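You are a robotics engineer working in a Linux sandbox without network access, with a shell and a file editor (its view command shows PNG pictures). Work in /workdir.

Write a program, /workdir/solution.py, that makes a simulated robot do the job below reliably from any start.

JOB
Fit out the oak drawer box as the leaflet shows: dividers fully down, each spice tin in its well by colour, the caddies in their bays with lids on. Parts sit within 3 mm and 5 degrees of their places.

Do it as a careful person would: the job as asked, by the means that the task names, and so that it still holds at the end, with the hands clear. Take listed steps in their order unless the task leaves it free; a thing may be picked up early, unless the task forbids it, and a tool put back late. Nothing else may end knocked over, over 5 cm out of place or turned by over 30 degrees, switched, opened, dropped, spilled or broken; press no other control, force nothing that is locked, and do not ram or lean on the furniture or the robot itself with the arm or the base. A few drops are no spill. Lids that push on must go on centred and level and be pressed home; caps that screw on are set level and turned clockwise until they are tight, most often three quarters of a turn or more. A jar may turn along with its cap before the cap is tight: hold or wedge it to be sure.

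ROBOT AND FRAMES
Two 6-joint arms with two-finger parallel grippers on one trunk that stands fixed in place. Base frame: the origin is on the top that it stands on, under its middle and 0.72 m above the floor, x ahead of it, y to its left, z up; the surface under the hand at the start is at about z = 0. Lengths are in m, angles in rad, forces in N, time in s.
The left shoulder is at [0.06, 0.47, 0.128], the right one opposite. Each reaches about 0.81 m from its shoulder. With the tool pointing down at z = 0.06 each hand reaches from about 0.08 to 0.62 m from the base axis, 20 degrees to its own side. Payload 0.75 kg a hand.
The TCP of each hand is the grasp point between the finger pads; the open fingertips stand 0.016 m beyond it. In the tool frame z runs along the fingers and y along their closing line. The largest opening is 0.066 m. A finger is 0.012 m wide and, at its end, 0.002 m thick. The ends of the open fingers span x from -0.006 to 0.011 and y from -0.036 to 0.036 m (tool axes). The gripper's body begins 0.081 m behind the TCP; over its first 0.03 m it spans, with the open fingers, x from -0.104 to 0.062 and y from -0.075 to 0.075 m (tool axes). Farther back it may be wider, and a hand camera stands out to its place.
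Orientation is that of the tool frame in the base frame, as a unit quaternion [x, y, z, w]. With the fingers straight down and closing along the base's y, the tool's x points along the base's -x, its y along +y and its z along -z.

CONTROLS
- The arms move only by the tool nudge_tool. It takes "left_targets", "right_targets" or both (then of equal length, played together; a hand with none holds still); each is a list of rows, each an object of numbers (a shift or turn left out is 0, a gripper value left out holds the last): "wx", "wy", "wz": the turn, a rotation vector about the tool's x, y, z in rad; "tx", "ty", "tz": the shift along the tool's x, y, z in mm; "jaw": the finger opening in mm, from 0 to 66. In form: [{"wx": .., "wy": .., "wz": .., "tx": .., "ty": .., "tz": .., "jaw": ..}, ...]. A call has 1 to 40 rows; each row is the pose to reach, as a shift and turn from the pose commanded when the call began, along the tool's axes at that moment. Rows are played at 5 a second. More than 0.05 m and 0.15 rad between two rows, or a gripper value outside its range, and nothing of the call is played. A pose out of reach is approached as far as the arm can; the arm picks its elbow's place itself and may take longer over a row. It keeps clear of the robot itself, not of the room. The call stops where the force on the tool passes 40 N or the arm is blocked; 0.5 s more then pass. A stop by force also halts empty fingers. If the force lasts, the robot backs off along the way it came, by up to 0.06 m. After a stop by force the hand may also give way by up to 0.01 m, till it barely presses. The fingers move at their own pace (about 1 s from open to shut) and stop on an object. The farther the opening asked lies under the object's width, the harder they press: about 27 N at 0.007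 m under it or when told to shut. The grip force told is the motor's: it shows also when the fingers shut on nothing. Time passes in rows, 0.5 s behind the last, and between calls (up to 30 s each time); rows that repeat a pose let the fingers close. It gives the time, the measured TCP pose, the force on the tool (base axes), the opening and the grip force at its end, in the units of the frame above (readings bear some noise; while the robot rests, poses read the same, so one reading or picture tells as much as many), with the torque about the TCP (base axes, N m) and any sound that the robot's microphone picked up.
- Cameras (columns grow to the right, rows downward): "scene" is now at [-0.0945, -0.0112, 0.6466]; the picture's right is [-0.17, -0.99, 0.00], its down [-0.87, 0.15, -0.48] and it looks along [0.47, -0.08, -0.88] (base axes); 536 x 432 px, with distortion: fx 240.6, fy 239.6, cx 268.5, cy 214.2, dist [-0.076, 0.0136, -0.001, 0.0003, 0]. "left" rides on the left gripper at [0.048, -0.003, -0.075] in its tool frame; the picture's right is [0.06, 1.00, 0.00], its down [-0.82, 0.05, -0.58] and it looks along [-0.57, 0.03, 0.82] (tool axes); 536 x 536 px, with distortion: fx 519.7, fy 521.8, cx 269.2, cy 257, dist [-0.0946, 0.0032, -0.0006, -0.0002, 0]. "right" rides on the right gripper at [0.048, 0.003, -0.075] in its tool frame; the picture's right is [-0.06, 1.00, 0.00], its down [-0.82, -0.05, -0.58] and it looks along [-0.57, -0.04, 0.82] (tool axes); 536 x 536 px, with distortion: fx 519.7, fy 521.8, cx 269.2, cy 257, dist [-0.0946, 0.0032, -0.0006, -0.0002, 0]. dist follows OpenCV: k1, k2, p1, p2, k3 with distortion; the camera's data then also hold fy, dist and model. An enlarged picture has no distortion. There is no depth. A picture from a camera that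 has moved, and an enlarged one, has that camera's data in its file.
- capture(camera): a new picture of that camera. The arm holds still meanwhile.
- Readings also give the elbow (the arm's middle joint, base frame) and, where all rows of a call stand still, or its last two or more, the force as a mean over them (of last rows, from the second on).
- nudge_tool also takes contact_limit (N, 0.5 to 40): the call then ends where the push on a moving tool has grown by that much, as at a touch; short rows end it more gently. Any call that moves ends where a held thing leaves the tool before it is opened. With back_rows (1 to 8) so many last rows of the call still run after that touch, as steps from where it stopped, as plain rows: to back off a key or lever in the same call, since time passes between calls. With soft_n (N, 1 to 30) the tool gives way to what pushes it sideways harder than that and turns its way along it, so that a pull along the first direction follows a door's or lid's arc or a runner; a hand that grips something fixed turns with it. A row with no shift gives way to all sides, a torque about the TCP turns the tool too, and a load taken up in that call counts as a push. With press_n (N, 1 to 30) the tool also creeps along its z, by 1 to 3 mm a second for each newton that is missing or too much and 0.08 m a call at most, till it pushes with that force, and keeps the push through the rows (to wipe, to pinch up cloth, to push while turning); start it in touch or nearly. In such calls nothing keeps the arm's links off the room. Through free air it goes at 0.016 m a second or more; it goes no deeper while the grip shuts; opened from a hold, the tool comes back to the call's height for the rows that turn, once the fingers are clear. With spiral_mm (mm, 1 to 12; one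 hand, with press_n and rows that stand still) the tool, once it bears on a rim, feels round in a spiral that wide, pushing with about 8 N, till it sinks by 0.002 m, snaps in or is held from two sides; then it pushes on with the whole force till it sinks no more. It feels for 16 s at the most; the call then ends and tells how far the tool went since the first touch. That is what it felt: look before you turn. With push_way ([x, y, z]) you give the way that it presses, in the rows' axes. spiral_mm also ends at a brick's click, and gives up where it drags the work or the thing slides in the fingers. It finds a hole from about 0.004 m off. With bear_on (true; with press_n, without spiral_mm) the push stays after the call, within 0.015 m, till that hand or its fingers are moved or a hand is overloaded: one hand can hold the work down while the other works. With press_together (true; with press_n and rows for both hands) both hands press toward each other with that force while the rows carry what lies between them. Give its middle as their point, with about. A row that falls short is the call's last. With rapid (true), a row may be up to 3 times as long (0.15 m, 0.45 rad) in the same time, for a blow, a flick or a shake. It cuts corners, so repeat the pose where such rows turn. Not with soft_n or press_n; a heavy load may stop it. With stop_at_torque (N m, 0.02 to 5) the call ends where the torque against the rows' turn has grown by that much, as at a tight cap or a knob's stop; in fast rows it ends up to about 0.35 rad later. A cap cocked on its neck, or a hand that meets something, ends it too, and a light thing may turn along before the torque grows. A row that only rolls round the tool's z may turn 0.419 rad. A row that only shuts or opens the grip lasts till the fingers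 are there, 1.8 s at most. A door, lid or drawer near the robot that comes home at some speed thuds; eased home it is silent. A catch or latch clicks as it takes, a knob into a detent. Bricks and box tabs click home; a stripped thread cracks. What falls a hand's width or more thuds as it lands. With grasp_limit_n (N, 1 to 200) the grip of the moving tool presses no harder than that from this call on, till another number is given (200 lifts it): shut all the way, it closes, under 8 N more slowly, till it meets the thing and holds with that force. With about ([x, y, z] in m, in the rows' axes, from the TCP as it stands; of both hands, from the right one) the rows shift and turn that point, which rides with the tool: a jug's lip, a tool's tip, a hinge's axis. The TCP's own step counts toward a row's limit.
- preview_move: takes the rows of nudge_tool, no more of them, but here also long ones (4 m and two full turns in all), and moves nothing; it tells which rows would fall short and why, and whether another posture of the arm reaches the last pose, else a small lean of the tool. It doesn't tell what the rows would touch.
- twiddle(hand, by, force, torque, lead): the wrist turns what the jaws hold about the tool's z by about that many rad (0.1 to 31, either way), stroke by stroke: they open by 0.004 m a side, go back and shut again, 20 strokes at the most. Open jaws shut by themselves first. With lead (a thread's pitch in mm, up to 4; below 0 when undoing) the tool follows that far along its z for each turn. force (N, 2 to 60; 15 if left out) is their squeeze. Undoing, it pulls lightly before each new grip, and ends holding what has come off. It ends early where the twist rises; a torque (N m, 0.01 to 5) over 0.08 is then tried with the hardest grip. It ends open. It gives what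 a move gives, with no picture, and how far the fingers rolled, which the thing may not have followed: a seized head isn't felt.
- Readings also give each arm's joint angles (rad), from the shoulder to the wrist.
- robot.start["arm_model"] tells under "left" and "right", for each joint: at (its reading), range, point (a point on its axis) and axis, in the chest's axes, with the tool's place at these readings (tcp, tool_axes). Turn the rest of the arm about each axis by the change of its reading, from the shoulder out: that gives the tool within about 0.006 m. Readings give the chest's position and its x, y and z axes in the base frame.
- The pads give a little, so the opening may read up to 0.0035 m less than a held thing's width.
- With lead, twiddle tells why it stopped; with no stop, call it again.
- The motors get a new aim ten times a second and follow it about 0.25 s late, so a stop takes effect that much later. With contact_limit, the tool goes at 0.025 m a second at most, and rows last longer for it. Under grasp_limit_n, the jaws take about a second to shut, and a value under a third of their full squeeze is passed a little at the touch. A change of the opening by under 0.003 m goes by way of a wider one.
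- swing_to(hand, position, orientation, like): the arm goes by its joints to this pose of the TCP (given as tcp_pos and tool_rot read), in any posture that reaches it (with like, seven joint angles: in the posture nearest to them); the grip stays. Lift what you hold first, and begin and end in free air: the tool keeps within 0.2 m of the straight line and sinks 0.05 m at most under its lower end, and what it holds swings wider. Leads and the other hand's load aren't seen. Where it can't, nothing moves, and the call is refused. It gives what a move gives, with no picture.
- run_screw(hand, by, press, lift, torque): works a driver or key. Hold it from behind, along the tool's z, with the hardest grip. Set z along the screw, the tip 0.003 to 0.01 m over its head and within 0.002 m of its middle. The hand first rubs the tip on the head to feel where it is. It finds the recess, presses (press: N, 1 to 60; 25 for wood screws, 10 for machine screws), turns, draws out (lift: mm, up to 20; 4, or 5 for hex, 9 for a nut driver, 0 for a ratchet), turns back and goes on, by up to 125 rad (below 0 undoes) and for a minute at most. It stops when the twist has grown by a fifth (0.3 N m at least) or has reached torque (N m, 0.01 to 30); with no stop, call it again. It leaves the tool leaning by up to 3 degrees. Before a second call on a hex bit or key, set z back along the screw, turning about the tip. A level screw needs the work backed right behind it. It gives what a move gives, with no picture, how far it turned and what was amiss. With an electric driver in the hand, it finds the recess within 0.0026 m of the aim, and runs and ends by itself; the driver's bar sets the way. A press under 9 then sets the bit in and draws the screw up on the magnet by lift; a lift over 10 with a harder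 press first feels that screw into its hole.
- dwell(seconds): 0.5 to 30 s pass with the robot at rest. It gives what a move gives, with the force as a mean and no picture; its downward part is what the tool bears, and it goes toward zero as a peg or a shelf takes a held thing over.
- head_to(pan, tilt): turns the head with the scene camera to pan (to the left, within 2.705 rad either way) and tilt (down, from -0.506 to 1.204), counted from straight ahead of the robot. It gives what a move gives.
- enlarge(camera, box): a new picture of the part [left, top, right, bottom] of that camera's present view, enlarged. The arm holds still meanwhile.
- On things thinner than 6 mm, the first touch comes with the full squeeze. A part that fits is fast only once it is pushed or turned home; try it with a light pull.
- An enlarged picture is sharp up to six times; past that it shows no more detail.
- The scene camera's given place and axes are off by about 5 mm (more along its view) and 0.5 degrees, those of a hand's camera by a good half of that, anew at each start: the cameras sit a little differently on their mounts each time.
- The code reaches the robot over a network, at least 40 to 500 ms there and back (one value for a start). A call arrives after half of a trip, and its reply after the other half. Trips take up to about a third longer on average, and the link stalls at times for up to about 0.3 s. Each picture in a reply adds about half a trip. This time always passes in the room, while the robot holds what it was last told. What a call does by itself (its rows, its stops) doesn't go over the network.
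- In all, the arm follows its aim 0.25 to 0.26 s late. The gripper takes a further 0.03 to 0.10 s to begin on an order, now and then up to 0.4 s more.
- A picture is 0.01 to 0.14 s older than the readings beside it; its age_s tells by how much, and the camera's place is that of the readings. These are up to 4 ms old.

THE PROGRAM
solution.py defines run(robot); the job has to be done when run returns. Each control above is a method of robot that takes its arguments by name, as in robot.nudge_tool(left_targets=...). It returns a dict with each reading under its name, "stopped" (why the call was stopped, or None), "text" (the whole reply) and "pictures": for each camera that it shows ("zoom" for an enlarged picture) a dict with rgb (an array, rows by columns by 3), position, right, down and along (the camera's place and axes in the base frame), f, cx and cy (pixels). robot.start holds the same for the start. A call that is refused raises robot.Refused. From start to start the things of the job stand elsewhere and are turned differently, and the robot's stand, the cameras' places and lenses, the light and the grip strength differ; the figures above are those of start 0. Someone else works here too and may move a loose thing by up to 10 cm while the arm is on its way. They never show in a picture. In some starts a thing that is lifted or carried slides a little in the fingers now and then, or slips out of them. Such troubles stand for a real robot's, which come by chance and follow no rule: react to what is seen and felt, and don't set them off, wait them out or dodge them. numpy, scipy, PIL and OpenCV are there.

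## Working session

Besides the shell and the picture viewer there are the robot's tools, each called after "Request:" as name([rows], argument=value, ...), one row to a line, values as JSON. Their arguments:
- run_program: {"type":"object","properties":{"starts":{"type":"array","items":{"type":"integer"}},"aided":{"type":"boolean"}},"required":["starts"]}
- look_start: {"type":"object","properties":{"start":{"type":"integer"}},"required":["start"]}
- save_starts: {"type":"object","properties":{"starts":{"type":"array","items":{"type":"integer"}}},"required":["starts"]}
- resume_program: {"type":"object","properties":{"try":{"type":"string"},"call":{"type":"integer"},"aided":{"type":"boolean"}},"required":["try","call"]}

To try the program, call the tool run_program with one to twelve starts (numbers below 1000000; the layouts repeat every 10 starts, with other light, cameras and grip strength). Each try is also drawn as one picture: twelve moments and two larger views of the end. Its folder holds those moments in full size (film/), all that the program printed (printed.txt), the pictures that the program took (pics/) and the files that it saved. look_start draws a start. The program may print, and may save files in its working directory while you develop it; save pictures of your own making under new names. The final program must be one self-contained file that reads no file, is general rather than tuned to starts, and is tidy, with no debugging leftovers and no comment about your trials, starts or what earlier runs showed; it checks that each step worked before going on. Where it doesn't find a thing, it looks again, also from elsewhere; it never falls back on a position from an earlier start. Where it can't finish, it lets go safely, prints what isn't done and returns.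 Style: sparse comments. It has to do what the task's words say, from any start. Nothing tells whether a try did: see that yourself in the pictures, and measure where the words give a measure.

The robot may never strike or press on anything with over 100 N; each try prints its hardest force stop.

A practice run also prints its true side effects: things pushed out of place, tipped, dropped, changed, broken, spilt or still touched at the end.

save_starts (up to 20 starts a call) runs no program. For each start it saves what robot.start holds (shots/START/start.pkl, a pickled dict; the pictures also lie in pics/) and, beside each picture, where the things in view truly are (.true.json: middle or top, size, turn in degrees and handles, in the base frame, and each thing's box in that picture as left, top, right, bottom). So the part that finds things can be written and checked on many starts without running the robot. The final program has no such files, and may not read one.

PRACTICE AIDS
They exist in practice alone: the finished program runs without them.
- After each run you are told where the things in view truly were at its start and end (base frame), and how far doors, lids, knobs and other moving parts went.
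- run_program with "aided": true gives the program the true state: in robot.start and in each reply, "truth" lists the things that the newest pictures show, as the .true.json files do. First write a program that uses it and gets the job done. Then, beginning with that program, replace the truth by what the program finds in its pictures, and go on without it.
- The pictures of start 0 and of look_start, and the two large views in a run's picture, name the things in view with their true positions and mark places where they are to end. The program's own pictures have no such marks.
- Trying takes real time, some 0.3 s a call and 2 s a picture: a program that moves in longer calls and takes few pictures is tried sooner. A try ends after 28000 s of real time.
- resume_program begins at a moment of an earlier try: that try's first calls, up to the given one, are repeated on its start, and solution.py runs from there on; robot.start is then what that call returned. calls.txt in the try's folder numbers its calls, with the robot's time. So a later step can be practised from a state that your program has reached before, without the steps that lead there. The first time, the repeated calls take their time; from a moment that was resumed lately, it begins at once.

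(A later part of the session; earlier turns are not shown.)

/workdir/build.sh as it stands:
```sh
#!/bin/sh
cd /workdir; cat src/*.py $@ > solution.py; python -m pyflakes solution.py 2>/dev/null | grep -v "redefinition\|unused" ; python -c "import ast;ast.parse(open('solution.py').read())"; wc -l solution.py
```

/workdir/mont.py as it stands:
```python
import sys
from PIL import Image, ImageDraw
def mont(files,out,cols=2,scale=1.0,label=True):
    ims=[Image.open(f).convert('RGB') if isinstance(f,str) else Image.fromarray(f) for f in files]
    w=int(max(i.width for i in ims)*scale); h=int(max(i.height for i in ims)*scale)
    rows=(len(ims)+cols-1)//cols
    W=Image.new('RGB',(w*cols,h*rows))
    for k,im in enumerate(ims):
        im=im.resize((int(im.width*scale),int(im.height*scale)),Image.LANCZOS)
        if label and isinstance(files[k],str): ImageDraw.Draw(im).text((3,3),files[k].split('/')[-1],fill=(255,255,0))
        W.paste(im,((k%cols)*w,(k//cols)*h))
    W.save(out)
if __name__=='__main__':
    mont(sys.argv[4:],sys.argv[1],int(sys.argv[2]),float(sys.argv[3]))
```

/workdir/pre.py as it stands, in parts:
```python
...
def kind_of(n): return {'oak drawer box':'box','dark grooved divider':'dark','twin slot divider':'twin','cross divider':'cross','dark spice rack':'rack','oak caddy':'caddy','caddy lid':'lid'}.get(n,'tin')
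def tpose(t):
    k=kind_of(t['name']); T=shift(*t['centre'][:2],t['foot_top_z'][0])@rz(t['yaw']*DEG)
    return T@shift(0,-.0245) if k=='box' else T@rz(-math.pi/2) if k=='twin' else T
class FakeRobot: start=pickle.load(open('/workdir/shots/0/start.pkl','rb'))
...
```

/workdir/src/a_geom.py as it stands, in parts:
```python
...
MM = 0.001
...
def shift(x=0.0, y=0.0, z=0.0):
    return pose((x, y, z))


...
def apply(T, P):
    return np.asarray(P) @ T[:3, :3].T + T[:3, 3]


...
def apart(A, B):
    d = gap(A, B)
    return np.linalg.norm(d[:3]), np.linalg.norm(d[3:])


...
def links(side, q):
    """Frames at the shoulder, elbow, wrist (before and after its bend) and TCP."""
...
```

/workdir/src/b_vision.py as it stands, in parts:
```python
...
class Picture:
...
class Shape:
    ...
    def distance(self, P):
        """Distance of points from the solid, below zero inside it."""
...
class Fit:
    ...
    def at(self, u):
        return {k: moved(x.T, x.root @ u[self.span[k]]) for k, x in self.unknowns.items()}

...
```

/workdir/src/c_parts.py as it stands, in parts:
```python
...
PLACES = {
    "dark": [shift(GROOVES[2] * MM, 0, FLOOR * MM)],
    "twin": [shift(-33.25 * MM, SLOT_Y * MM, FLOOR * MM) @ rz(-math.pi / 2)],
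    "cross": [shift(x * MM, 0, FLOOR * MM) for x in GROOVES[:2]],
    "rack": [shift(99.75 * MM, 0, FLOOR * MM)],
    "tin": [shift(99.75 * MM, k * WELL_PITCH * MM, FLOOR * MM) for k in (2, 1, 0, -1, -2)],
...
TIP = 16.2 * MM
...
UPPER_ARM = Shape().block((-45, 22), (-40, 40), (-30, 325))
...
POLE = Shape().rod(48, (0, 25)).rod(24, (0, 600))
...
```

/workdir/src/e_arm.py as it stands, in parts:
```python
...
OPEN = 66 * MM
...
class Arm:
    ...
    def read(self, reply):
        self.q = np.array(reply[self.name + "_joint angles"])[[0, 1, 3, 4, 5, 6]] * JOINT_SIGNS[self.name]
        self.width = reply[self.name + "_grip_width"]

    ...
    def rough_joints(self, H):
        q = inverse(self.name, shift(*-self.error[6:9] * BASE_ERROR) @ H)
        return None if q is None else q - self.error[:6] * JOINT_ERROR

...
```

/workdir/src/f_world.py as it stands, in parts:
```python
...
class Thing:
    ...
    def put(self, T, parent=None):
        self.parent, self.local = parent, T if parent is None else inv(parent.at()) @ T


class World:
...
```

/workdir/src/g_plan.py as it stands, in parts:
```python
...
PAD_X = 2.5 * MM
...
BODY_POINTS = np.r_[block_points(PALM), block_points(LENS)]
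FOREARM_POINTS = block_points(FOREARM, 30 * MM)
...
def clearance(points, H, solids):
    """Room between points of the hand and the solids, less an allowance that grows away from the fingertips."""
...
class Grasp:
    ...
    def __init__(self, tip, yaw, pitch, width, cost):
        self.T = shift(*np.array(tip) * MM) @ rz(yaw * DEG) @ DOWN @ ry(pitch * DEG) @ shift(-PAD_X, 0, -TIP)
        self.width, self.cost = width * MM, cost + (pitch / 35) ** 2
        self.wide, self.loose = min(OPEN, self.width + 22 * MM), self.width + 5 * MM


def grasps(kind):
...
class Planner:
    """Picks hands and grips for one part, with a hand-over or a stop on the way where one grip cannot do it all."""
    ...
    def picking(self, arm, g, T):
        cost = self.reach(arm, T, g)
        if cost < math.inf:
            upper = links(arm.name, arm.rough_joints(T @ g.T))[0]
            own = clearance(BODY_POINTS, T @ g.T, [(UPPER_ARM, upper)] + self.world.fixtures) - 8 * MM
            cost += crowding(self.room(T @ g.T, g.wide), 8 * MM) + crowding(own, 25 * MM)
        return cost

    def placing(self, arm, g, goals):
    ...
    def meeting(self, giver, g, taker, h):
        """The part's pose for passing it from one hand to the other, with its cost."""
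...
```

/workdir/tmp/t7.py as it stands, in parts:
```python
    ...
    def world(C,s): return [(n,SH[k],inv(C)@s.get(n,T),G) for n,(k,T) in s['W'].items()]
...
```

```bash
cd /workdir && cat src/d_find.py src/f_world.py; cat tmp/t16.py; cat crop.py
```

```text
# ---------------------------------------------------------------- finding things

CELL = 2 * MM
WORKTOP = np.array([[-0.08, -0.84], [0.76, 0.72]])


def likeness(log_rgb, colour):
    mean, spread = COLOURS[colour]
    c = np.stack([log_rgb[..., 0] - log_rgb[..., 1], log_rgb[..., 2] - log_rgb[..., 1], log_rgb.mean(-1)], -1)
    return np.exp(-0.5 * (((c - mean) / spread) ** 2).sum(-1))


class Overhead:
    """A picture redrawn from straight above for any height, so that shapes can be slid over it."""

    WAYS, PAD = 12, 120

    def __init__(self, picture, worktop_colour, area=WORKTOP):
        self.picture, self.tint, self.eye = picture, worktop_colour, picture.cam[:3, 3]
        w, h = picture.width, picture.height
        rays = picture.rays([(0, 0), (w, 0), (0, h), (w, h), (w / 2, h / 2)]) @ picture.cam[:3, :3].T
        feet = self.eye[:2] + rays[:, :2] * self.eye[2] / np.maximum(-rays[:, 2:], 0.05)
        self.low, high = np.maximum(feet.min(0), area[0]), np.minimum(feet.max(0), area[1])
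        self.middle = np.clip(feet[-1], self.low, high)
        self.grid = np.stack(np.meshgrid(*[np.arange(a, b, CELL) for a, b in zip(self.low, high)]), -1)
        self.layers = {}

    def colours(self, z):
        uv = self.picture.project(apply(inv(self.picture.cam), np.dstack([self.grid, np.full(self.grid.shape[:2], z)])))
        return sample(self.picture.log, uv) - self.tint, self.picture.inside(uv)

    def layer(self, z):
        """For each direction, a padded map of how plain an edge runs that way."""
        if z not in self.layers:
            view, seen = self.colours(z)
            vivid = view + 1.5 * (view - view.mean(-1, keepdims=True))
            gx, gy = [cv2.Sobel(vivid, cv2.CV_32F, i, 1 - i, scale=0.25) for i in (1, 0)]
            power = (gx * gx + gy * gy).mean(-1)
            plain = seen * power / (cv2.dilate(power, np.ones((3, 3), np.uint8)) + 0.08 ** 2)
            across = np.arctan2((2 * gx * gy).mean(-1), (gx * gx - gy * gy).mean(-1))
            maps = []
            for k in range(self.WAYS):
                m = (plain * np.maximum(-np.cos(across - 2 * math.pi * k / self.WAYS), 0) ** 3).astype(np.float32)
                maps.append(np.pad(0.3 * m + 0.7 * cv2.dilate(m, np.ones((3, 3), np.uint8)), self.PAD))
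            self.layers[z] = maps
        return self.layers[z]

    def stamp(self, group):
        """Some visible level edge points of a group of (shape, pose), in order round it: height, cell, direction."""
        here = shift(*self.middle)
        found = []
        for shape, T in group:
            eye = apply(inv(here @ T), self.eye)
            P, along, _ = shape.edges(eye)
            keep = np.flatnonzero(np.abs(along @ T[2, :3]) < 0.5)[::1 + len(P) // 400]
            keep = keep[~shape.hides(eye, P[keep])]
            found.append(np.c_[apply(T, P[keep]), along[keep] @ T[:2, :3].T])
        E = np.concatenate(found)
        heights, counts = np.unique(E[:, 2].round(3), return_counts=True)
        levels = heights[np.argsort(-counts)[:2]]
        E = E[np.argsort(np.arctan2(E[:, 1], E[:, 0]))][np.linspace(0, len(E) - 1, 80).astype(int)]
        z = levels[np.abs(E[:, 2:3] - levels).argmin(1)]
        sight = E[:, :3] + here[:3, 3] - self.eye
        cells = np.rint((E[:, :2] + sight[:, :2] * ((z - E[:, 2]) / sight[:, 2])[:, None]) / CELL).astype(int)
        ways = np.rint(np.arctan2(E[:, 4], E[:, 3]) / math.pi * self.WAYS).astype(int) % self.WAYS
        return z, np.clip(cells + self.PAD, 0, 2 * self.PAD), ways

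    def candidates(self, group, colour, yaws, count, taken=()):
        """The likeliest poses of the group among the given turns and all shifts outside the taken outlines."""
        h, w = self.grid.shape[:2]
        scores = []
        for a in yaws:
            sides = np.zeros((5, h, w), np.float32)
            heights, cells, ways = self.stamp([(s, rz(a) @ T) for s, T in group])
            for i, (z, (x, y), way) in enumerate(zip(heights, cells, ways)):
                sides[i // 16] += self.layer(z)[way][y:y + h, x:x + w]
            scores.append((0.7 * sides.mean(0) + 0.3 * sides.min(0)) / 16)
        scores = np.array(scores)
        tone = cv2.blur(likeness(self.colours(0.8 * heights.max())[0], colour), (17, 17))
        best = np.ascontiguousarray(scores.max(0) * np.minimum(0.15 + tone, 0.6) / 0.6)
        for outline in taken:
            cv2.fillConvexPoly(best, cv2.convexHull(np.rint((outline - self.low) / CELL).astype(np.int32)), 0.0)
        out = []
        for _ in range(count):
            row, column = np.unravel_index(best.argmax(), best.shape)
            out.append((best[row, column], shift(*self.grid[row, column]) @ rz(yaws[scores[:, row, column].argmax()])))
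            cv2.circle(best, (int(column), int(row)), 9, 0.0, -1)
        return out


def best_map(maps, T):
    return min(maps, key=lambda m: np.abs(m.picture.project(apply(inv(m.picture.cam), T[:3, 3]))
                                          / (m.picture.width, m.picture.height) - 0.5).max())


def colour_match(picture, tint, shape, T, colour, covers=()):
    """How much of the shape's visible area has the colour."""
    back = inv(picture.cam)
    outline = picture.project(apply(back @ T, shape.edges(apply(inv(T), picture.cam[:3, 3]))[0]))
    lo, hi = outline.min(0), outline.max(0)
    uv = np.stack(np.meshgrid(np.linspace(lo[0], hi[0], 30), np.linspace(lo[1], hi[1], 30)), -1).reshape(-1, 2)
    uv = uv[picture.inside(uv)]
    if len(uv):
        far = picture.rays(uv) * 2
        uv = uv[~unhidden(far, [(shape, back @ T, -MM)])]
    if len(uv):
        uv = uv[unhidden(picture.rays(uv) * (back @ T)[2, 3], [(s, back @ C, 0) for s, C in covers])]
    return float(likeness(sample(picture.log, uv) - tint, colour).mean()) if len(uv) > 10 else 0.0


# ---------------------------------------------------------------- what is where

SNUG = -0.15 * MM
MAT = 2 * MM


def level(move, swivel, rise=0.0, tilt=0.0):
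    return np.diag([move, move, rise, tilt, tilt, swivel]) ** 2


def corners(shape, T, margin=0.0):
    P = shape.edges(np.ones(3))[0]
    lo, hi = np.minimum(P.min(0), 0) - margin, P.max(0) + margin
    return apply(T, [(x, y, z) for z in (lo[2], hi[2]) for x in (lo[0], hi[0]) for y in (lo[1], hi[1])])


class Thing:
    """Its pose is kept relative to what carries it: nothing, the box or a hand."""

    def __init__(self, name, kind, colour):
        self.name, self.kind, self.colour, self.shape = name, kind, colour, SHAPES[kind]
        self.parent = self.local = self.goal = self.grasp = None
        self.spread = level(0.7 * MM, 0.01, 0.3 * MM)
        self.done, self.stops = False, 0

    def at(self, poses=()):
        T = poses[self.name] if self.name in poses else self.local
        return T if self.parent is None else self.parent.at(poses) @ T

    def put(self, T, parent=None):
        self.parent, self.local = parent, T if parent is None else inv(parent.at()) @ T


class World:
    def __init__(self, robot):
        self.robot = robot
        self.arms = [Arm(robot, side) for side in SHOULDER]
        self.box, self.stand = Thing("box", "box", "oak"), Thing("stand", "stand", "oak")
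        self.dividers = [Thing(name, name.split()[0], "brown" if "dark" in name else "oak") for name in STAND_SLOTS]
        self.rack = Thing("rack", "rack", "brown")
        self.tins = [Thing(colour + " tin", "tin", colour) for colour in TIN_COLOURS]
        self.caddies = [Thing(f"caddy {i}", "caddy", "oak") for i in (1, 2, 3)]
        self.lids = [Thing(f"lid {i}", "lid", "brown") for i in (1, 2, 3)]
        self.parts = self.dividers + [self.rack] + self.tins + self.caddies + self.lids
        self.fixtures = [(POLE, np.eye(4))] + [(ARM_BASE, shift(*p[:2])) for p in SHOULDER.values()]
        self.head = self.tint = None

    def things(self):
        return [t for t in [self.box, self.stand] + self.parts if t.local is not None]

    def other(self, arm):
        return self.arms[1 - self.arms.index(arm)]

    def zoom(self, points):
        """An enlarged scene picture that shows the points."""
        picture = enlarged(self.robot, "scene", self.head, apply(inv(self.head.cam), points))
        picture.cam = self.head_fix @ picture.cam
        return picture

    def layout(self, picture, carrier=None):
        """Lays out everything in view of the scene camera, or of the carrier's hand camera."""
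        rest = {arm.name: arm.at() for arm in self.arms}
        back = inv(rest[carrier.name] @ carrier.camera if carrier else picture.cam)
        near = []
        for thing in self.things():
            uv = picture.project(apply(back, corners(thing.shape, thing.at(rest), 0.02)))
            if (uv.max(0) > 0).all() and (uv.min(0) < (picture.width, picture.height)).all():
                near.append(thing)

        def lay_out(poses):
            poses = {**rest, **poses}
            back = inv(poses[carrier.name] @ carrier.camera if carrier else poses.get("head", picture.cam))
            out = [(t.name if t.name in poses or t is self.box or t.done else None, t.shape, back @ t.at(poses), SNUG)
                   for t in near]
            for arm in self.arms:
                for i, (shape, T) in enumerate(arm.solids(poses)[:2 if arm is carrier else 6]):
                    out.append((None, shape, back @ T, MM if i < 2 else 3 * MM))
            return out + [(None, shape, back @ T, 0.0) for shape, T in self.fixtures[1:]]

        return picture, lay_out

    def fit(self, views, spreads, effort=1):
        """Fits the poses of the things and arms that have a spread; changes nothing yet."""
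        unknowns = {x.name: Unknown(x.at() if x in self.arms else x.local, s) for x, s in spreads.items()}
        fit = Fit(unknowns, [self.layout(*view) for view in views])
        return fit if fit.solve(effort) else None

    def accept(self, fit):
        for thing in self.things():
            thing.local = fit.poses.get(thing.name, thing.local)
        for arm in self.arms:
            if arm.name in fit.poses:
                arm.learn(fit.poses[arm.name], fit.cov[arm.name])

    def overview(self):
        tiles = [self.zoom([(x, y, z) for x in (-0.03, 0.66) for y in ys for z in (0, 0.07)])
                 for ys in ((-0.3, 0.3), (0.14, 0.68), (-0.78, -0.18))]
        self.tint = np.median(tiles[0].log.reshape(-1, 3), 0)
        return [Overhead(tile, self.tint) for tile in tiles]

    def guesses(self, maps, group, colour, step, count):
        taken = [corners(t.shape, t.at(), 0.008)[:4, :2] for t in self.things()]
        yaws = np.arange(0, 180, step) * DEG
        found = [(score, T, m.picture) for m in maps for score, T in m.candidates(group, colour, yaws, count, taken)]
        best = []
        for _, T, picture in sorted(found, key=lambda x: -x[0]):
            if all(apart(T, B)[0] > 0.012 or apart(T, B)[1] > 0.3 for B, _ in best):
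                best.append((T, best_map(maps, T).picture))
        return best[:count]

    def rate(self, thing, T, picture):
        """Fits a thing near the guess T and tells how well edges and colour bear that out."""
        thing.put(T)
        fit = self.fit([(picture,)], {thing: level(3 * MM, 0.07, 0.5 * MM)})
        thing.local = None
        if fit is None:
            return 0.0, T
        T = fit.poses[thing.name]
        tone = colour_match(picture, self.tint, thing.shape, T, thing.colour)
        return fit.quality(thing.name) * min(1.0, tone / 0.35), T

    def find_box(self, maps):
        box, rated = self.box, []
        box.local = None
        for T, picture in self.guesses(maps[:1], [(box.shape, shift(z=MAT))], "oak", 2.5, 3):
            turns = [T @ rz(k * math.pi / 2) @ shift(z=MAT) for k in range(4)]
            front = [(x * MM, 139 * MM, 74 * MM) for x in range(-140, 141, 10)]
            greens = [sample(picture.log, picture.project(apply(inv(picture.cam) @ B, front))) for B in turns]
            T = turns[int(np.argmax([(g[:, 1] - g[:, 0]).mean() for g in greens]))]
            box.put(T)
            fit = self.fit([(picture,)], {box: level(10 * MM, 0.04, 6 * MM, 0.01)}, 3)
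            if fit:
                rated.append((fit.support(box.name)[1], fit.poses[box.name]))
        T = max(rated, key=lambda x: x[0])[1]
        box.put(shift(*T[:2, 3], MAT) @ rz(yaw_of(T)))
        picture = self.zoom(corners(box.shape, box.local, 0.01))
        fit = Fit({"head": Unknown(picture.cam, level(0, 0, 8 * MM, 0.01)), "box": Unknown(box.local, level(6 * MM, 0.01))},
                  [self.layout(picture)])
        if not fit.solve(4) or fit.support("box")[1] < 0.5:
            box.local = None
            raise Trouble("the drawer box was not found")
        self.accept(fit)
        self.correct_head(fit.poses["head"] @ inv(picture.cam), maps)

    def correct_head(self, change, maps):
        self.head_fix = change @ self.head_fix
        for picture in [self.head] + [m.picture for m in maps]:
            picture.cam = change @ picture.cam
        maps[:] = [Overhead(m.picture, self.tint) for m in maps]

    def find_stand(self, maps):
        slots = {t: shift(STAND_SLOTS[t.name] * MM, 0, 6 * MM) for t in self.dividers}
        slots[self.stand] = np.eye(4)
        rated = []
        for guess, picture in self.guesses(maps[:1], [(t.shape, slots[t]) for t in self.dividers], "oak", 3, 6):
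            back = inv(picture.cam)
            fit = Fit({"all": Unknown(guess, level(6 * MM, 0.03))},
                      [(picture, lambda p: [("all", t.shape, back @ p["all"] @ T, SNUG) for t, T in slots.items()])])
            if fit.solve(1):
                for T in (fit.poses["all"], fit.poses["all"] @ rz(math.pi)):
                    tones = [colour_match(picture, self.tint, t.shape, T @ slots[t], t.colour) for t in self.dividers]
                    rated.append((fit.support()[1] + 0.5 * min(tones), T))
        score, T = max(rated, key=lambda x: x[0], default=(0, None))
        if score < 0.55:
            raise Trouble("the dividers were not found")
        for thing, slot in slots.items():
            thing.put(T @ slot)

    def find_loose(self, maps, things):
        """Finds like things that stand upright on the worktop."""
        for thing in things:
            thing.parent = thing.local = None
        first = things[0]
        step = {"tin": 180, "rack": 4}.get(first.kind, 7.5)
        guesses = self.guesses(maps, [(first.shape, np.eye(4))], first.colour, step, 3 * len(things) + (step < 180) * 2)
        rated = sorted((self.rate(first, T, picture) for T, picture in guesses), key=lambda x: -x[0])
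        missing = list(things)
        for _, T in rated:
            if missing and all(t.local is None or apart(T, t.local)[0] > 0.05 for t in things):
                score, T = self.rate(first, T, self.zoom(corners(first.shape, T, 0.025)))
                if score > 0.42:
                    missing.pop(0).put(T)

    def survey(self):
        self.robot.head_to(pan=-0.08, tilt=1.02)
        self.head = Picture(self.robot.capture(camera="scene")["pictures"]["scene"])
        self.head_fix = np.eye(4)
        maps = self.overview()
        self.find_box(maps)
        self.find_stand(maps)
        for things in [[t] for t in self.tins] + [[self.rack], self.lids, self.caddies]:
            self.find_loose(maps, things)

    def glance(self, thing, picture):
        """Whether a picture shows the thing where it is thought to be."""
        fit = self.fit([(picture,)], {thing: level(1.5 * MM, 0.02)}, 0)
        if fit is None or fit.support(thing.name)[0] < 10:
            return True
        return (fit.quality(thing.name) > 0.35
                and colour_match(picture, self.tint, thing.shape, thing.at(), thing.colour) > 0.25)

    def refresh(self, lost=None):
        """Looks over the worktop and finds again whatever has moved."""
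        maps = self.overview()
        fit = self.fit([(self.zoom(corners(self.box.shape, self.box.local, 0.01)),)], {self.box: level(3 * MM, 0.02)}, 2)
        if fit and fit.quality("box") > 0.45:
            self.accept(fit)
        else:
            self.find_box(maps)
        loose = [t for t in self.parts if t.parent is None and t not in self.dividers]
        gone = [t for t in loose if t.local is None or t is lost or not self.glance(t, best_map(maps, t.at()).picture)]
        for thing in gone:
            thing.local = None
        for things in [[t] for t in self.tins] + [[self.rack], self.lids, self.caddies]:
            if any(t in gone for t in things):
                self.find_loose(maps, [t for t in things if t in gone])
exec(open('/workdir/pre.py').read())
class Fake: start=pickle.load(open('shots/0/start.pkl','rb'))
def gs(hold):
    a,g=hold; tip=apply(g.T,[PAD_X,0,TIP])*1e3; return f"{a.name[0].upper()}({tip[0]:.0f},{tip[1]:.0f},{tip[2]:.0f}|{math.degrees(math.asin(g.T[2,0])):.0f})"
for s in map(int,sys.argv[1:]):
    L=pickle.load(open(f'runs/007_start{s}/log.pkl','rb')); w=World(Fake()); w.head=Picture(L['scene'])
    for t in L['truth']:
        k=kind_of(t['name']); c=[x for x in [w.box]+w.parts if x.local is None and x.kind==k and (k!='tin' or x.colour in t['name'])]
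        if c: c[0].put(tpose(t))
    w.stand.put(w.dividers[0].at()@shift(-.06,0,-.006)); o=[]; t0=time.time()
    used={}
    for t in w.parts:
        if t.local is None: continue
        i=used[t.kind]=used.get(t.kind,-1)+1
        goals=[PLACES['tin'][i]] if t.kind=='tin' else [g for g in PLACES[t.kind] if not any(x.done and apart(x.local,g)[0]<.002 for x in w.parts)]
        p=Planner(w,t); t1=time.time()
        try:
            P=p.plan(goals)
            if P.stop is not None:
                o.append(f"{gs(P.first)}STOP{(P.stop[:3,3]*100).round().astype(int)}{P.cost:.1f}"); t.put(P.stop); P=Planner(w,t).plan(goals,False)
            p.cost,a,T,b,goal,_=P
            if t.kind not in('tin','lid','rack') or p.cost>3: o.append(f"{t.name[:3]}:{gs(a)}"+('' if T is None else f">{gs(b)}@{yaw_of(T)/DEG:.0f}")+f"{p.cost:.1f}"+(f"[{time.time()-t1:.0f}s]" if time.time()-t1>3 else ''))
        except Trouble: o.append(t.name[:3]+':NONE'); goal=goals[0]
        t.parent=w.box; t.local=goal; t.done=True
    print(s,round(time.time()-t0),' '.join(o).replace('-0,','0,').replace('-0)','0)').replace('(0,0,','('))
from PIL import Image; import numpy as np,sys,glob
from mont import mont
# crop.py cols run:file:x0,y0,x1,y1 ...
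def c(f,b,g=.75):
    im=Image.open(f).convert('RGB'); im=im.crop(b) if b else im; k=480/max(im.size)
    a=np.array(im.resize((int(im.width*k),int(im.height*k)),Image.BICUBIC)); return (255*(a/255)**g).astype(np.uint8)
ims=[]
for a in sys.argv[2:]:
    p=a.split(':'); f=(glob.glob(f'runs/{p[0]}/pics/{p[1]}*.png')+glob.glob(f'runs/{p[0]}/{p[1]}*g'))[0]
    ims.append(c(f,tuple(map(int,p[2].split(','))) if len(p)>2 else None))
mont(ims,'tmp/a.png',int(sys.argv[1]))
```

View /workdir/start0/pics/000_scene.png

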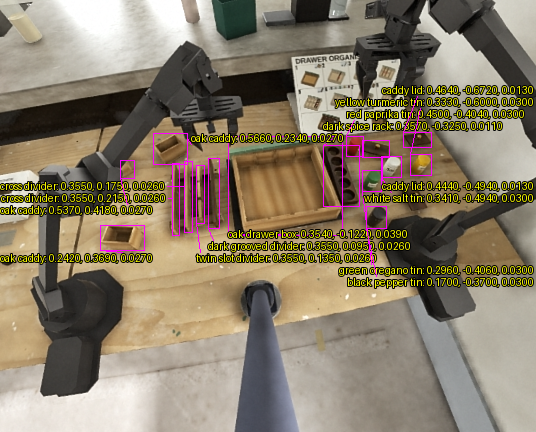

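```bash
cd /workdir && ls runs; ls runs/007_start24 runs/007_start24/pics | head -50; cat shots/4/pics/000_scene.true.json | head -c 1500
```

```text
002_start1
003_start4
004_start0
005_start16
005_start2
005_start5
006_start4
007_start20
007_start21
007_start22
007_start23
007_start24
007_start25
007_start26
007_start27
007_start28
007_start29
008_start0
008_start2
runs/007_start24:
calls.txt
film
film.png
log.pkl
pics
printed.txt
solution.py

runs/007_start24/pics:
000_left.json
000_left.png
000_right.json
000_right.png
000_scene.json
000_scene.png
004_scene.json
004_scene.png
005_zoom.json
005_zoom.png
006_zoom.json
006_zoom.png
007_zoom.json
007_zoom.png
008_zoom.json
008_zoom.png
{"time_s": 0.0, "things": [{"name": "oak drawer box", "centre": [0.314, -0.133, 0.039], "size": [0.296, 0.31, 0.074], "yaw": -1.0, "tilt": 0, "foot_top_z": [0.002, 0.076], "handles": [[0.317, 0.014, 0.042]], "box": [230, 142, 371, 261]}, {"name": "dark grooved divider", "centre": [0.355, 0.095, 0.026], "size": [0.008, 0.243, 0.04], "yaw": -90.0, "tilt": 0, "foot_top_z": [0.006, 0.046], "box": [197, 156, 207, 242]}, {"name": "twin slot divider", "centre": [0.355, 0.135, 0.026], "size": [0.197, 0.008, 0.04], "yaw": 0.0, "tilt": 0, "foot_top_z": [0.006, 0.046], "box": [183, 165, 190, 236]}, {"name": "cross divider", "centre": [0.355, 0.215, 0.026], "size": [0.008, 0.243, 0.04], "yaw": -90.0, "tilt": 0, "foot_top_z": [0.006, 0.046], "box": [149, 162, 160, 249]}, {"name": "cross divider", "centre": [0.355, 0.175, 0.026], "size": [0.008, 0.243, 0.04], "yaw": -90.0, "tilt": 0, "foot_top_z": [0.006, 0.046], "box": [166, 161, 174, 247]}, {"name": "dark spice rack", "centre": [0.355, -0.335, 0.011], "size": [0.056, 0.234, 0.022], "yaw": -90.0, "tilt": 0, "foot_top_z": [0.0, 0.022], "box": [340, 145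, 386, 218]}, {"name": "red paprika tin", "centre": [0.394, -0.416, 0.03], "size": [0.04, 0.04, 0.06], "yaw": -173.0, "tilt": 0, "foot_top_z": [0.0, 0.06], "box": [374, 148, 396, 172]}, {"name": "yellow turmeric tin", "centre": [0.117, -0.355, 0.03], "size": [0.04, 0.04, 0.06], "yaw": -90.0, "tilt": 0, "foot_top_z": [0.0, 0.06], "box": [390, 241, 417, 267]}, {"name": "green oregano tin", "cen
```

```bash
cd /workdir && rm -f tmp/a.png; python crop.py 3 007_start24:005 007_start24:008 007_start25:008
```

```text
(no output)
```

View /workdir/tmp/a.png

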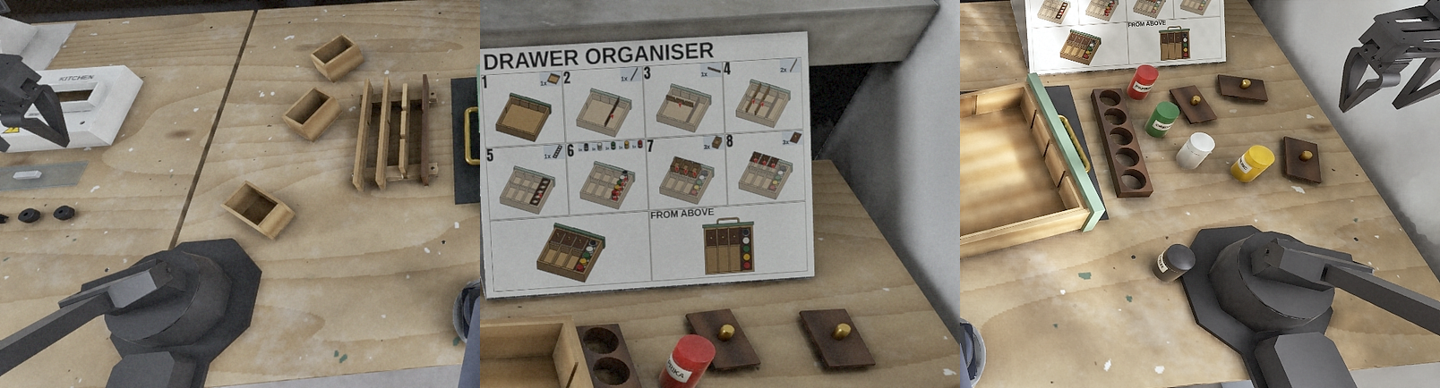

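```bash
cd /workdir && cat > tmp/t17.py <<'E'
exec(open('/workdir/pre.py').read())
def gs(hold):
    a,g=hold; tip=apply(g.T,[PAD_X,0,TIP])*1e3; return f"{a.name[0].upper()}({tip[1]:.0f}|{math.degrees(math.asin(g.T[2,0])):.0f},{g.T[1,0]:.0f})"
L=pickle.load(open(f'runs/007_start24/log.pkl','rb')); w=World(FakeRobot()); w.head=Picture(L['scene'])
for t in L['truth']:
    k=kind_of(t['name']); c=[x for x in [w.box]+w.parts if x.local is None and x.kind==k and (k!='tin' or x.colour in t['name'])]
    if c: c[0].put(tpose(t))
w.stand.put(w.dividers[0].at()@shift(-.06,0,-.006))
t=w.dividers[0]; p=Planner(w,t)
picks={h:p.picking(*h,t.at()) for h in p.holds}; picks={h:c for h,c in picks.items() if c<9}
places={h:p.placing(*h,PLACES['dark']) for h in p.holds}; places={h:c for h,c in places.items() if c[0]<9}
print(len(picks),len(places))
print([gs(h)+'%.1f'%c for h,c in sorted(picks.items(),key=lambda x:x[1]+x[0][1].cost)[:12]])
print([gs(h)+'%.1f'%c[0] for h,c in sorted(places.items(),key=lambda x:x[1][0]+x[0][1].cost)[:12]])
pairs = sorted(((2 + c + 0.5 * a[1].cost + d + b[1].cost, a, b) for a, c in picks.items() for b, (d, _) in places.items() if a[0] is not b[0] and apart(a[1].T, b[1].T)[0] > 0.045), key=lambda x: x[0])
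print(len(pairs)); n=0
for i,(c,a,b) in enumerate(pairs[:9000]):
    e,T=p.meeting(*a,*b)
    if T is not None: print(i,round(c,1),round(e,1),gs(a),gs(b),apart(a[1].T@shift(z=-.09),b[1].T@shift(z=-.09))[0].round(3)); n+=1
    if n>12: break
E
time python tmp/t17.py
```

```text
116 111
['L(0|-0,-1)0.1', 'L(-12|-0,-1)0.1', 'L(0|-0,1)0.2', 'L(-12|-0,1)0.2', 'L(-28|-0,-1)0.1', 'L(-28|-0,1)0.2', 'L(0|-10,-1)0.4', 'L(-12|10,1)0.4', 'L(-12|-10,-1)0.4', 'L(0|10,-1)0.5', 'L(0|-10,1)0.5', 'L(-12|10,-1)0.5']
['R(0|-0,-1)0.3', 'R(-12|-0,-1)0.3', 'R(-12|10,-1)0.2', 'R(0|10,-1)0.3', 'R(0|-10,-1)0.3', 'R(-12|-10,-1)0.3', 'R(0|-0,1)0.5', 'R(-28|-0,-1)0.3', 'R(-12|-0,1)0.5', 'R(-28|10,-1)0.2', 'R(0|10,1)0.5', 'R(-12|10,1)0.5']
7096
1576 4.2 0.6 L(-64|-0,1) R(64|10,-1) 0.151
1658 4.2 0.6 L(-82|-0,1) R(46|10,-1) 0.151
1806 4.3 0.6 L(46|10,-1) R(-28|30,1) 0.151
1905 4.3 0.6 L(64|-0,-1) R(-64|10,1) 0.151
2124 4.4 0.6 L(64|-0,-1) R(-46|30,1) 0.168
2140 4.4 0.6 L(-64|10,1) R(46|20,-1) 0.17
2202 4.4 0.6 L(82|-0,-1) R(-46|10,1) 0.151
2239 4.5 0.6 L(-82|10,1) R(46|-0,-1) 0.151
2264 4.5 0.6 L(-82|10,1) R(46|10,-1) 0.17
2403 4.5 0.6 L(-64|10,1) R(64|-0,-1) 0.151
2451 4.5 0.6 L(64|-0,-1) R(-64|20,1) 0.169
2501 4.6 0.6 L(46|10,-1) R(-46|30,1) 0.169
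2514 4.6 0.6 L(64|10,-1) R(-12|30,1) 0.153
real	0m9.392s
user	0m9.503s
sys	0m0.064s
```

```bash
cd /workdir && python - <<'E'
import re
s=open('src/g_plan.py').read()
s=s.replace("""        pairs = sorted(((2 + c + 0.5 * a[1].cost + d + b[1].cost, a, b) for a, c in picks.items()
                        for b, (d, _) in places.items() if a[0] is not b[0] and apart(a[1].T, b[1].T)[0] > 0.045),
                       key=lambda x: x[0])
""","""        pairs = sorted(((2 + c + 0.5 * a[1].cost + d + b[1].cost, a, b) for a, c in picks.items()
                        for b, (d, _) in places.items() if a[0] is not b[0] and math.dist(a[1].palm, b[1].palm) > 0.14),
                       key=lambda x: x[0])
""")
s=s.replace("""        self.wide, self.loose = min(OPEN, self.width + 22 * MM), self.width + 5 * MM
""","""        self.wide, self.loose = min(OPEN, self.width + 22 * MM), self.width + 5 * MM
        self.palm = apply(self.T, (0, 0, -0.09))
""")
s=s.replace("""            upper = links(arm.name, arm.rough_joints(T @ g.T))[0]
            own = clearance(BODY_POINTS, T @ g.T, [(UPPER_ARM, upper)] + self.world.fixtures) - 8 * MM
""","""            upper, fore = links(arm.name, arm.rough_joints(T @ g.T))[:2]
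            own = min(clearance(BODY_POINTS, T @ g.T, [(UPPER_ARM, upper)] + self.world.fixtures) - 8 * MM,
                      POLE.distance(apply(fore, FOREARM_POINTS)).min() - 25 * MM)
""")
open('src/g_plan.py','w').write(s)
E
(python tmp/t16.py 20 21 22 23 24 > tmp/o1 &) ; python tmp/t16.py 25 26 27 28 29 > tmp/o2; sleep 20; cat tmp/o1 tmp/o2; ./build.sh hooks.py
```

```text
20 31 dar:L(0,-64,15|0)>R(0,64,15|10)@-1604.9 twi:L(0,-12,15|-20)2.0 cro:L(0,-12,15|-20)2.8 cro:L(0,-28,15|30)>R(0,46,15|10)@1604.3 cad:L(-8,-42,43|-10)2.6 L(43|-10)STOP[12 -6  0]2.7 cad:R(43|0)0.6[7s] L(43|-10)STOP[12  0  0]3.4 cad:R(0,42,43|0)1.6[5s]
21 25 dar:L(0,-64,15|0)>R(0,64,15|10)@-1604.9 twi:L(0,-12,15|-10)1.6 cro:L(0,-12,15|0)1.6 cro:L(0,-28,15|30)>R(0,46,15|10)@1604.3 cad:L(0,-42,43|-10)2.1 cad:L(0,42,43|-20)3.4 L(43|0)STOP[ 8 10  0]3.3 cad:R(-26,0,43|10)1.6[4s]
22 18 dar:L(0,-64,15|20)4.4 twi:L(15|0)0.5 cro:L(15|0)1.0 cro:L(15|0)1.0 cad:L(43|0)0.8 cad:L(0,42,43|-10)1.9 cad:L(8,42,43|-10)2.8
23 19 dar:L(0,-64,15|0)>R(0,64,15|10)@-1604.9 twi:L(0,-12,15|0)0.7 cro:L(0,46,15|0)1.3 cro:L(15|-10)1.4 cad:L(8,42,43|0)1.6 cad:L(0,42,43|-10)2.1 cad:L(-8,-42,43|20)3.5
24 28 dar:L(0,-64,15|0)>R(0,64,15|10)@-1604.8 twi:L(0,-56,15|0)>R(0,56,15|20)@1804.7 cro:L(0,46,15|-20)2.2 cro:L(0,46,15|30)2.1 cad:L(-26,0,43|-10)2.0 cad:L(-26,0,43|20)2.6 L(43|0)STOP[12  6  0]2.6 cad:R(-26,0,43|0)0.7[5s]
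25 36 dar:L(0,-46,15|-20)2.0 twi:L(0,56,15|10)>R(0,-56,15|10)@-204.9 cro:L(0,-28,15|-10)1.1 cro:L(0,-12,15|-20)0.8 L(43|-20)STOP[  8 -10   0]3.0 cad:R(26,0,43|0)0.7[8s] L(43|0)STOP[14 10  0]3.1 cad:R(0,42,43|0)1.4[6s] L(43|0)STOP[14 10  0]3.2 cad:R(0,-42,43|0)1.5[5s]
26 24 dar:R(0,-12,15|-30)3.8 twi:L(0,-12,15|-10)1.3 cro:L(0,-28,15|-10)2.0 cro:L(0,-28,15|30)>R(0,46,15|10)@1604.4 cad:L(-8,-42,43|-10)2.2 cad:L(0,-42,43|-20)3.3 L(43|0)STOP[ 8 10  0]3.3 cad:R(-26,0,43|10)1.5[4s]
27 23 dar:L(0,-64,15|0)>R(0,64,15|10)@-1604.9 twi:L(0,-12,15|-20)1.6 cro:L(15|-10)1.7 cro:L(0,-46,15|30)3.1 cad:L(0,-42,43|-10)2.1 cad:L(-8,-42,43|-20)3.4 L(43|0)STOP[10  8  0]2.7 cad:R(-26,0,43|0)0.9[4s]
28 39 dar:L(0,-12,15|-20)1.3 twi:L(0,56,15|10)>R(0,-56,15|10)@-204.8 cro:L(0,-46,15|-20)2.1 cro:L(0,-46,15|30)2.4 L(43|0)STOP[12  0  0]2.6 cad:R(26,0,43|0)0.7[9s] L(43|-20)STOP[12 -6  0]3.2 cad:R(0,42,43|0)1.2[7s] L(43|0)STOP[12  0  0]3.0 cad:R(26,0,43|0)1.2[6s]
29 27 dar:L(0,-64,15|0)>R(0,64,15|10)@-1604.9 twi:L(0,-12,15|0)0.6 cro:L(15|0)1.0 cro:L(15|0)0.9 cad:L(43|0)0.7 R(0,-20,43|-30)STOP[  6 -12   0]3.6 cad:R(26,0,43|0)0.7[6s] cad:L(0,42,43|0)1.9
1791 solution.py
```

Request:
run_program(starts=[0,2,4,5], aided=true)

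```text
start 0: the program ran to its end; ended at 1038 s after 486 calls; force stops 0; side effects: od paprika is still touched; picture: runs/009_start0/film.png
truly, at the start (base frame, m): oak drawer box middle [0.354, -0.122, 0.039], turned -89.0 degrees; dark grooved divider middle [0.355, 0.095, 0.026], turned -90.0 degrees; twin slot divider middle [0.355, 0.135, 0.026], turned 0.0 degrees; cross divider middle [0.355, 0.215, 0.026], turned -90.0 degrees; cross divider middle [0.355, 0.175, 0.026], turned -90.0 degrees; dark spice rack middle [0.357, -0.325, 0.011], turned -93.0 degrees; red paprika tin middle [0.45, -0.404, 0.03], turned 2.0 degrees; yellow turmeric tin middle [0.333, -0.6, 0.03], turned -66.0 degrees; green oregano tin middle [0.296, -0.406, 0.03], turned -74.0 degrees; white salt tin middle [0.341, -0.494, 0.03], turned -102.0 degrees; black pepper tin middle [0.17, -0.37, 0.03], turned 48.0 degrees; oak caddy middle [0.242, 0.369, 0.027], turned -13.0 degrees; caddy lid middle [0.444, -0.494, 0.013], turned -30.0 degrees; oak caddy middle [0.566, 0.234, 0.027], turned 29.0 degrees; caddy lid middle [0.464, -0.672, 0.013], turned -179.0 degrees; oak caddy middle [0.537, 0.418, 0.027], turned 115.0 degrees
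truly, at the end (base frame, m): oak drawer box middle [0.354, -0.122, 0.039], turned -89.0 degrees; dark grooved divider middle [0.33, -0.188, 0.03], turned -89.0 degrees; twin slot divider middle [0.352, -0.088, 0.03], turned -89.0 degrees; cross divider middle [0.329, -0.122, 0.03], turned -89.0 degrees; cross divider middle [0.328, -0.056, 0.03], turned -89.0 degrees; dark spice rack middle [0.331, -0.22, 0.021], turned -89.0 degrees; red paprika tin middle [0.239, -0.457, 0.245], turned 52.0 degrees; yellow turmeric tin middle [0.287, -0.22, 0.04], turned 81.0 degrees; green oregano tin middle [0.331, -0.22, 0.04], turned 45.0 degrees; white salt tin middle [0.376, -0.219, 0.04], turned 34.0 degrees; black pepper tin middle [0.422, -0.219, 0.04], turned 144.0 degrees; oak caddy middle [0.242, 0.369, 0.027], turned -13.0 degrees; caddy lid middle [0.444, -0.494, 0.013], turned -30.0 degrees; oak caddy middle [0.566, 0.234, 0.027], turned 29.0 degrees; caddy lid middle [0.464, -0.672, 0.013], turned -179.0 degrees; oak caddy middle [0.537, 0.418, 0.027], turned 115.0 degrees
red tin: stopped in row 8 (right hand): the held thing left the tool; the comma
red tin: it did not go in
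red tin: it did not go in
red tin: it did not go in
red tin: it did not go in
not done: red tin
real 1067 robot 1036 pics 249 calls 486

start 2: the program ran to its end; ended at 1000 s after 457 calls; force stops 0; side effects: od lid2 is still touched; picture: runs/009_start2/film.png
truly, at the start (base frame, m): oak drawer box middle [0.306, -0.014, 0.039], turned -87.0 degrees; dark grooved divider middle [0.355, 0.195, 0.026], turned -90.0 degrees; twin slot divider middle [0.355, 0.235, 0.026], turned 0.0 degrees; cross divider middle [0.355, 0.315, 0.026], turned -90.0 degrees; cross divider middle [0.355, 0.275, 0.026], turned -90.0 degrees; dark spice rack middle [0.323, -0.23, 0.011], turned -86.0 degrees; red paprika tin middle [0.457, -0.334, 0.03], turned -89.0 degrees; yellow turmeric tin middle [0.201, -0.401, 0.03], turned -61.0 degrees; green oregano tin middle [0.323, -0.321, 0.03], turned 0.0 degrees; white salt tin middle [0.313, -0.425, 0.03], turned -40.0 degrees; black pepper tin middle [0.141, -0.246, 0.03], turned 84.0 degrees; oak caddy middle [0.361, 0.409, 0.027], turned -59.0 degrees; caddy lid middle [0.424, -0.44, 0.013], turned -94.0 degrees; oak caddy middle [0.573, 0.256, 0.027], turned 166.0 degrees; caddy lid middle [0.35, -0.563, 0.013], turned -54.0 degrees; oak caddy middle [0.468, 0.433, 0.027], turned -167.0 degrees
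truly, at the end (base frame, m): oak drawer box middle [0.306, -0.014, 0.039], turned -87.0 degrees; dark grooved divider middle [0.284, -0.082, 0.03], turned -87.0 degrees; twin slot divider middle [0.302, 0.02, 0.03], turned -87.0 degrees; cross divider middle [0.28, -0.016, 0.03], turned -87.0 degrees; cross divider middle [0.276, 0.051, 0.03], turned -87.0 degrees; dark spice rack middle [0.287, -0.114, 0.021], turned -87.0 degrees; red paprika tin middle [0.195, -0.119, 0.04], turned -68.0 degrees; yellow turmeric tin middle [0.24, -0.116, 0.04], turned 47.0 degrees; green oregano tin middle [0.286, -0.113, 0.04], turned 105.0 degrees; white salt tin middle [0.332, -0.111, 0.04], turned 83.0 degrees; black pepper tin middle [0.378, -0.108, 0.04], turned 43.0 degrees; oak caddy middle [0.351, 0.022, 0.037], turned -87.0 degrees; caddy lid middle [0.424, -0.44, 0.013], turned -94.0 degrees; oak caddy middle [0.349, 0.087, 0.037], turned 93.0 degrees; caddy lid middle [0.356, -0.045, 0.071], turned -87.0 degrees; oak caddy middle [0.356, -0.045, 0.037], turned -87.0 degrees
caddy 1: not found
lid 2: lost sight of it or of the box
lid 2: lost sight of it or of the box
lid 2: lost sight of it or of the box
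lid 2: lost sight of it or of the box
lid 2: lost sight of it or of the box
not done: lid 2
real 976 robot 998 pics 223 calls 457

start 4: the program ran to its end; ended at 757 s after 359 calls; force stops 0; side effects: od cross0 is still touched; picture: runs/009_start4/film.png
truly, at the start (base frame, m): oak drawer box middle [0.314, -0.133, 0.039], turned -1.0 degrees; dark grooved divider middle [0.355, 0.095, 0.026], turned -90.0 degrees; twin slot divider middle [0.355, 0.135, 0.026], turned 0.0 degrees; cross divider middle [0.355, 0.215, 0.026], turned -90.0 degrees; cross divider middle [0.355, 0.175, 0.026], turned -90.0 degrees; dark spice rack middle [0.355, -0.335, 0.011], turned -90.0 degrees; red paprika tin middle [0.394, -0.416, 0.03], turned -173.0 degrees; yellow turmeric tin middle [0.117, -0.355, 0.03], turned -90.0 degrees; green oregano tin middle [0.228, -0.444, 0.03], turned 81.0 degrees; white salt tin middle [0.302, -0.556, 0.03], turned 68.0 degrees; black pepper tin middle [0.187, -0.376, 0.03], turned -43.0 degrees; oak caddy middle [0.56, 0.291, 0.027], turned -136.0 degrees; caddy lid middle [0.448, -0.486, 0.013], turned -86.0 degrees; oak caddy middle [0.406, 0.321, 0.027], turned 55.0 degrees; caddy lid middle [0.438, -0.621, 0.013], turned -91.0 degrees; oak caddy middle [0.203, 0.381, 0.027], turned 146.0 degrees
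truly, at the end (base frame, m): oak drawer box middle [0.314, -0.136, 0.039], turned -1.0 degrees; dark grooved divider middle [0.381, -0.163, 0.03], turned -1.0 degrees; twin slot divider middle [0.28, -0.137, 0.03], turned -1.0 degrees; cross divider middle [0.239, 0.508, 0.229], turned -173.0 degrees; cross divider middle [0.248, -0.161, 0.03], turned -1.0 degrees; dark spice rack middle [0.355, -0.335, 0.011], turned -90.0 degrees; red paprika tin middle [0.394, -0.416, 0.03], turned -173.0 degrees; yellow turmeric tin middle [0.117, -0.355, 0.03], turned -90.0 degrees; green oregano tin middle [0.228, -0.444, 0.03], turned 81.0 degrees; white salt tin middle [0.302, -0.556, 0.03], turned 68.0 degrees; black pepper tin middle [0.187, -0.376, 0.03], turned -43.0 degrees; oak caddy middle [0.56, 0.291, 0.027], turned -136.0 degrees; caddy lid middle [0.448, -0.486, 0.013], turned -86.0 degrees; oak caddy middle [0.406, 0.321, 0.027], turned 55.0 degrees; caddy lid middle [0.438, -0.621, 0.013], turned -91.0 degrees; oak caddy middle [0.203, 0.381, 0.027], turned 146.0 degrees
cross divider 2: it did not go in
cross divider 2: it did not go in
cross divider 2: it did not go in
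cross divider 2: it did not go in
cross divider 2: out of the left arm's reach
not done: cross divider 2
real 819 robot 755 pics 175 calls 359

start 5: the program ran to its end; ended at 1450 s after 606 calls; force stops 0; side effects: none; picture: runs/009_start5/film.png
truly, at the start (base frame, m): oak drawer box middle [0.302, -0.105, 0.039], turned -170.0 degrees; dark grooved divider middle [0.355, 0.095, 0.026], turned -90.0 degrees; twin slot divider middle [0.355, 0.135, 0.026], turned 0.0 degrees; cross divider middle [0.355, 0.215, 0.026], turned -90.0 degrees; cross divider middle [0.355, 0.175, 0.026], turned -90.0 degrees; dark spice rack middle [0.35, -0.344, 0.011], turned -93.0 degrees; red paprika tin middle [0.468, -0.417, 0.03], turned -93.0 degrees; yellow turmeric tin middle [0.266, -0.548, 0.03], turned 158.0 degrees; green oregano tin middle [0.374, -0.424, 0.03], turned -86.0 degrees; white salt tin middle [0.301, -0.459, 0.03], turned 88.0 degrees; black pepper tin middle [0.102, -0.349, 0.03], turned 144.0 degrees; oak caddy middle [0.53, 0.43, 0.027], turned 40.0 degrees; caddy lid middle [0.424, -0.513, 0.013], turned -82.0 degrees; oak caddy middle [0.491, 0.308, 0.027], turned -68.0 degrees; caddy lid middle [0.458, -0.629, 0.013], turned 165.0 degrees; oak caddy middle [0.219, 0.342, 0.027], turned 70.0 degrees
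truly, at the end (base frame, m): oak drawer box middle [0.302, -0.105, 0.039], turned -170.0 degrees; dark grooved divider middle [0.233, -0.091, 0.03], turned -170.0 degrees; twin slot divider middle [0.335, -0.096, 0.03], turned -170.0 degrees; cross divider middle [0.364, -0.068, 0.03], turned -170.0 degrees; cross divider middle [0.298, -0.079, 0.03], turned -170.0 degrees; dark spice rack middle [0.201, -0.097, 0.021], turned -170.0 degrees; red paprika tin middle [0.186, -0.006, 0.04], turned -9.0 degrees; yellow turmeric tin middle [0.194, -0.052, 0.04], turned -133.0 degrees; green oregano tin middle [0.202, -0.098, 0.04], turned -46.0 degrees; white salt tin middle [0.21, -0.143, 0.04], turned 135.0 degrees; black pepper tin middle [0.218, -0.188, 0.04], turned 139.0 degrees; oak caddy middle [0.28, -0.156, 0.037], turned 10.0 degrees; caddy lid middle [0.346, -0.147, 0.071], turned 10.0 degrees; oak caddy middle [0.345, -0.146, 0.037], turned 10.0 degrees; caddy lid middle [0.28, -0.157, 0.071], turned -170.0 degrees; oak caddy middle [0.41, -0.134, 0.037], turned -170.0 degrees
cross divider 2: it did not go in
rack: stopped in row 10 (right hand): the held thing left the tool; the comm
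white tin: it is not where it was
real 1323 robot 1447 pics 264 calls 606
```

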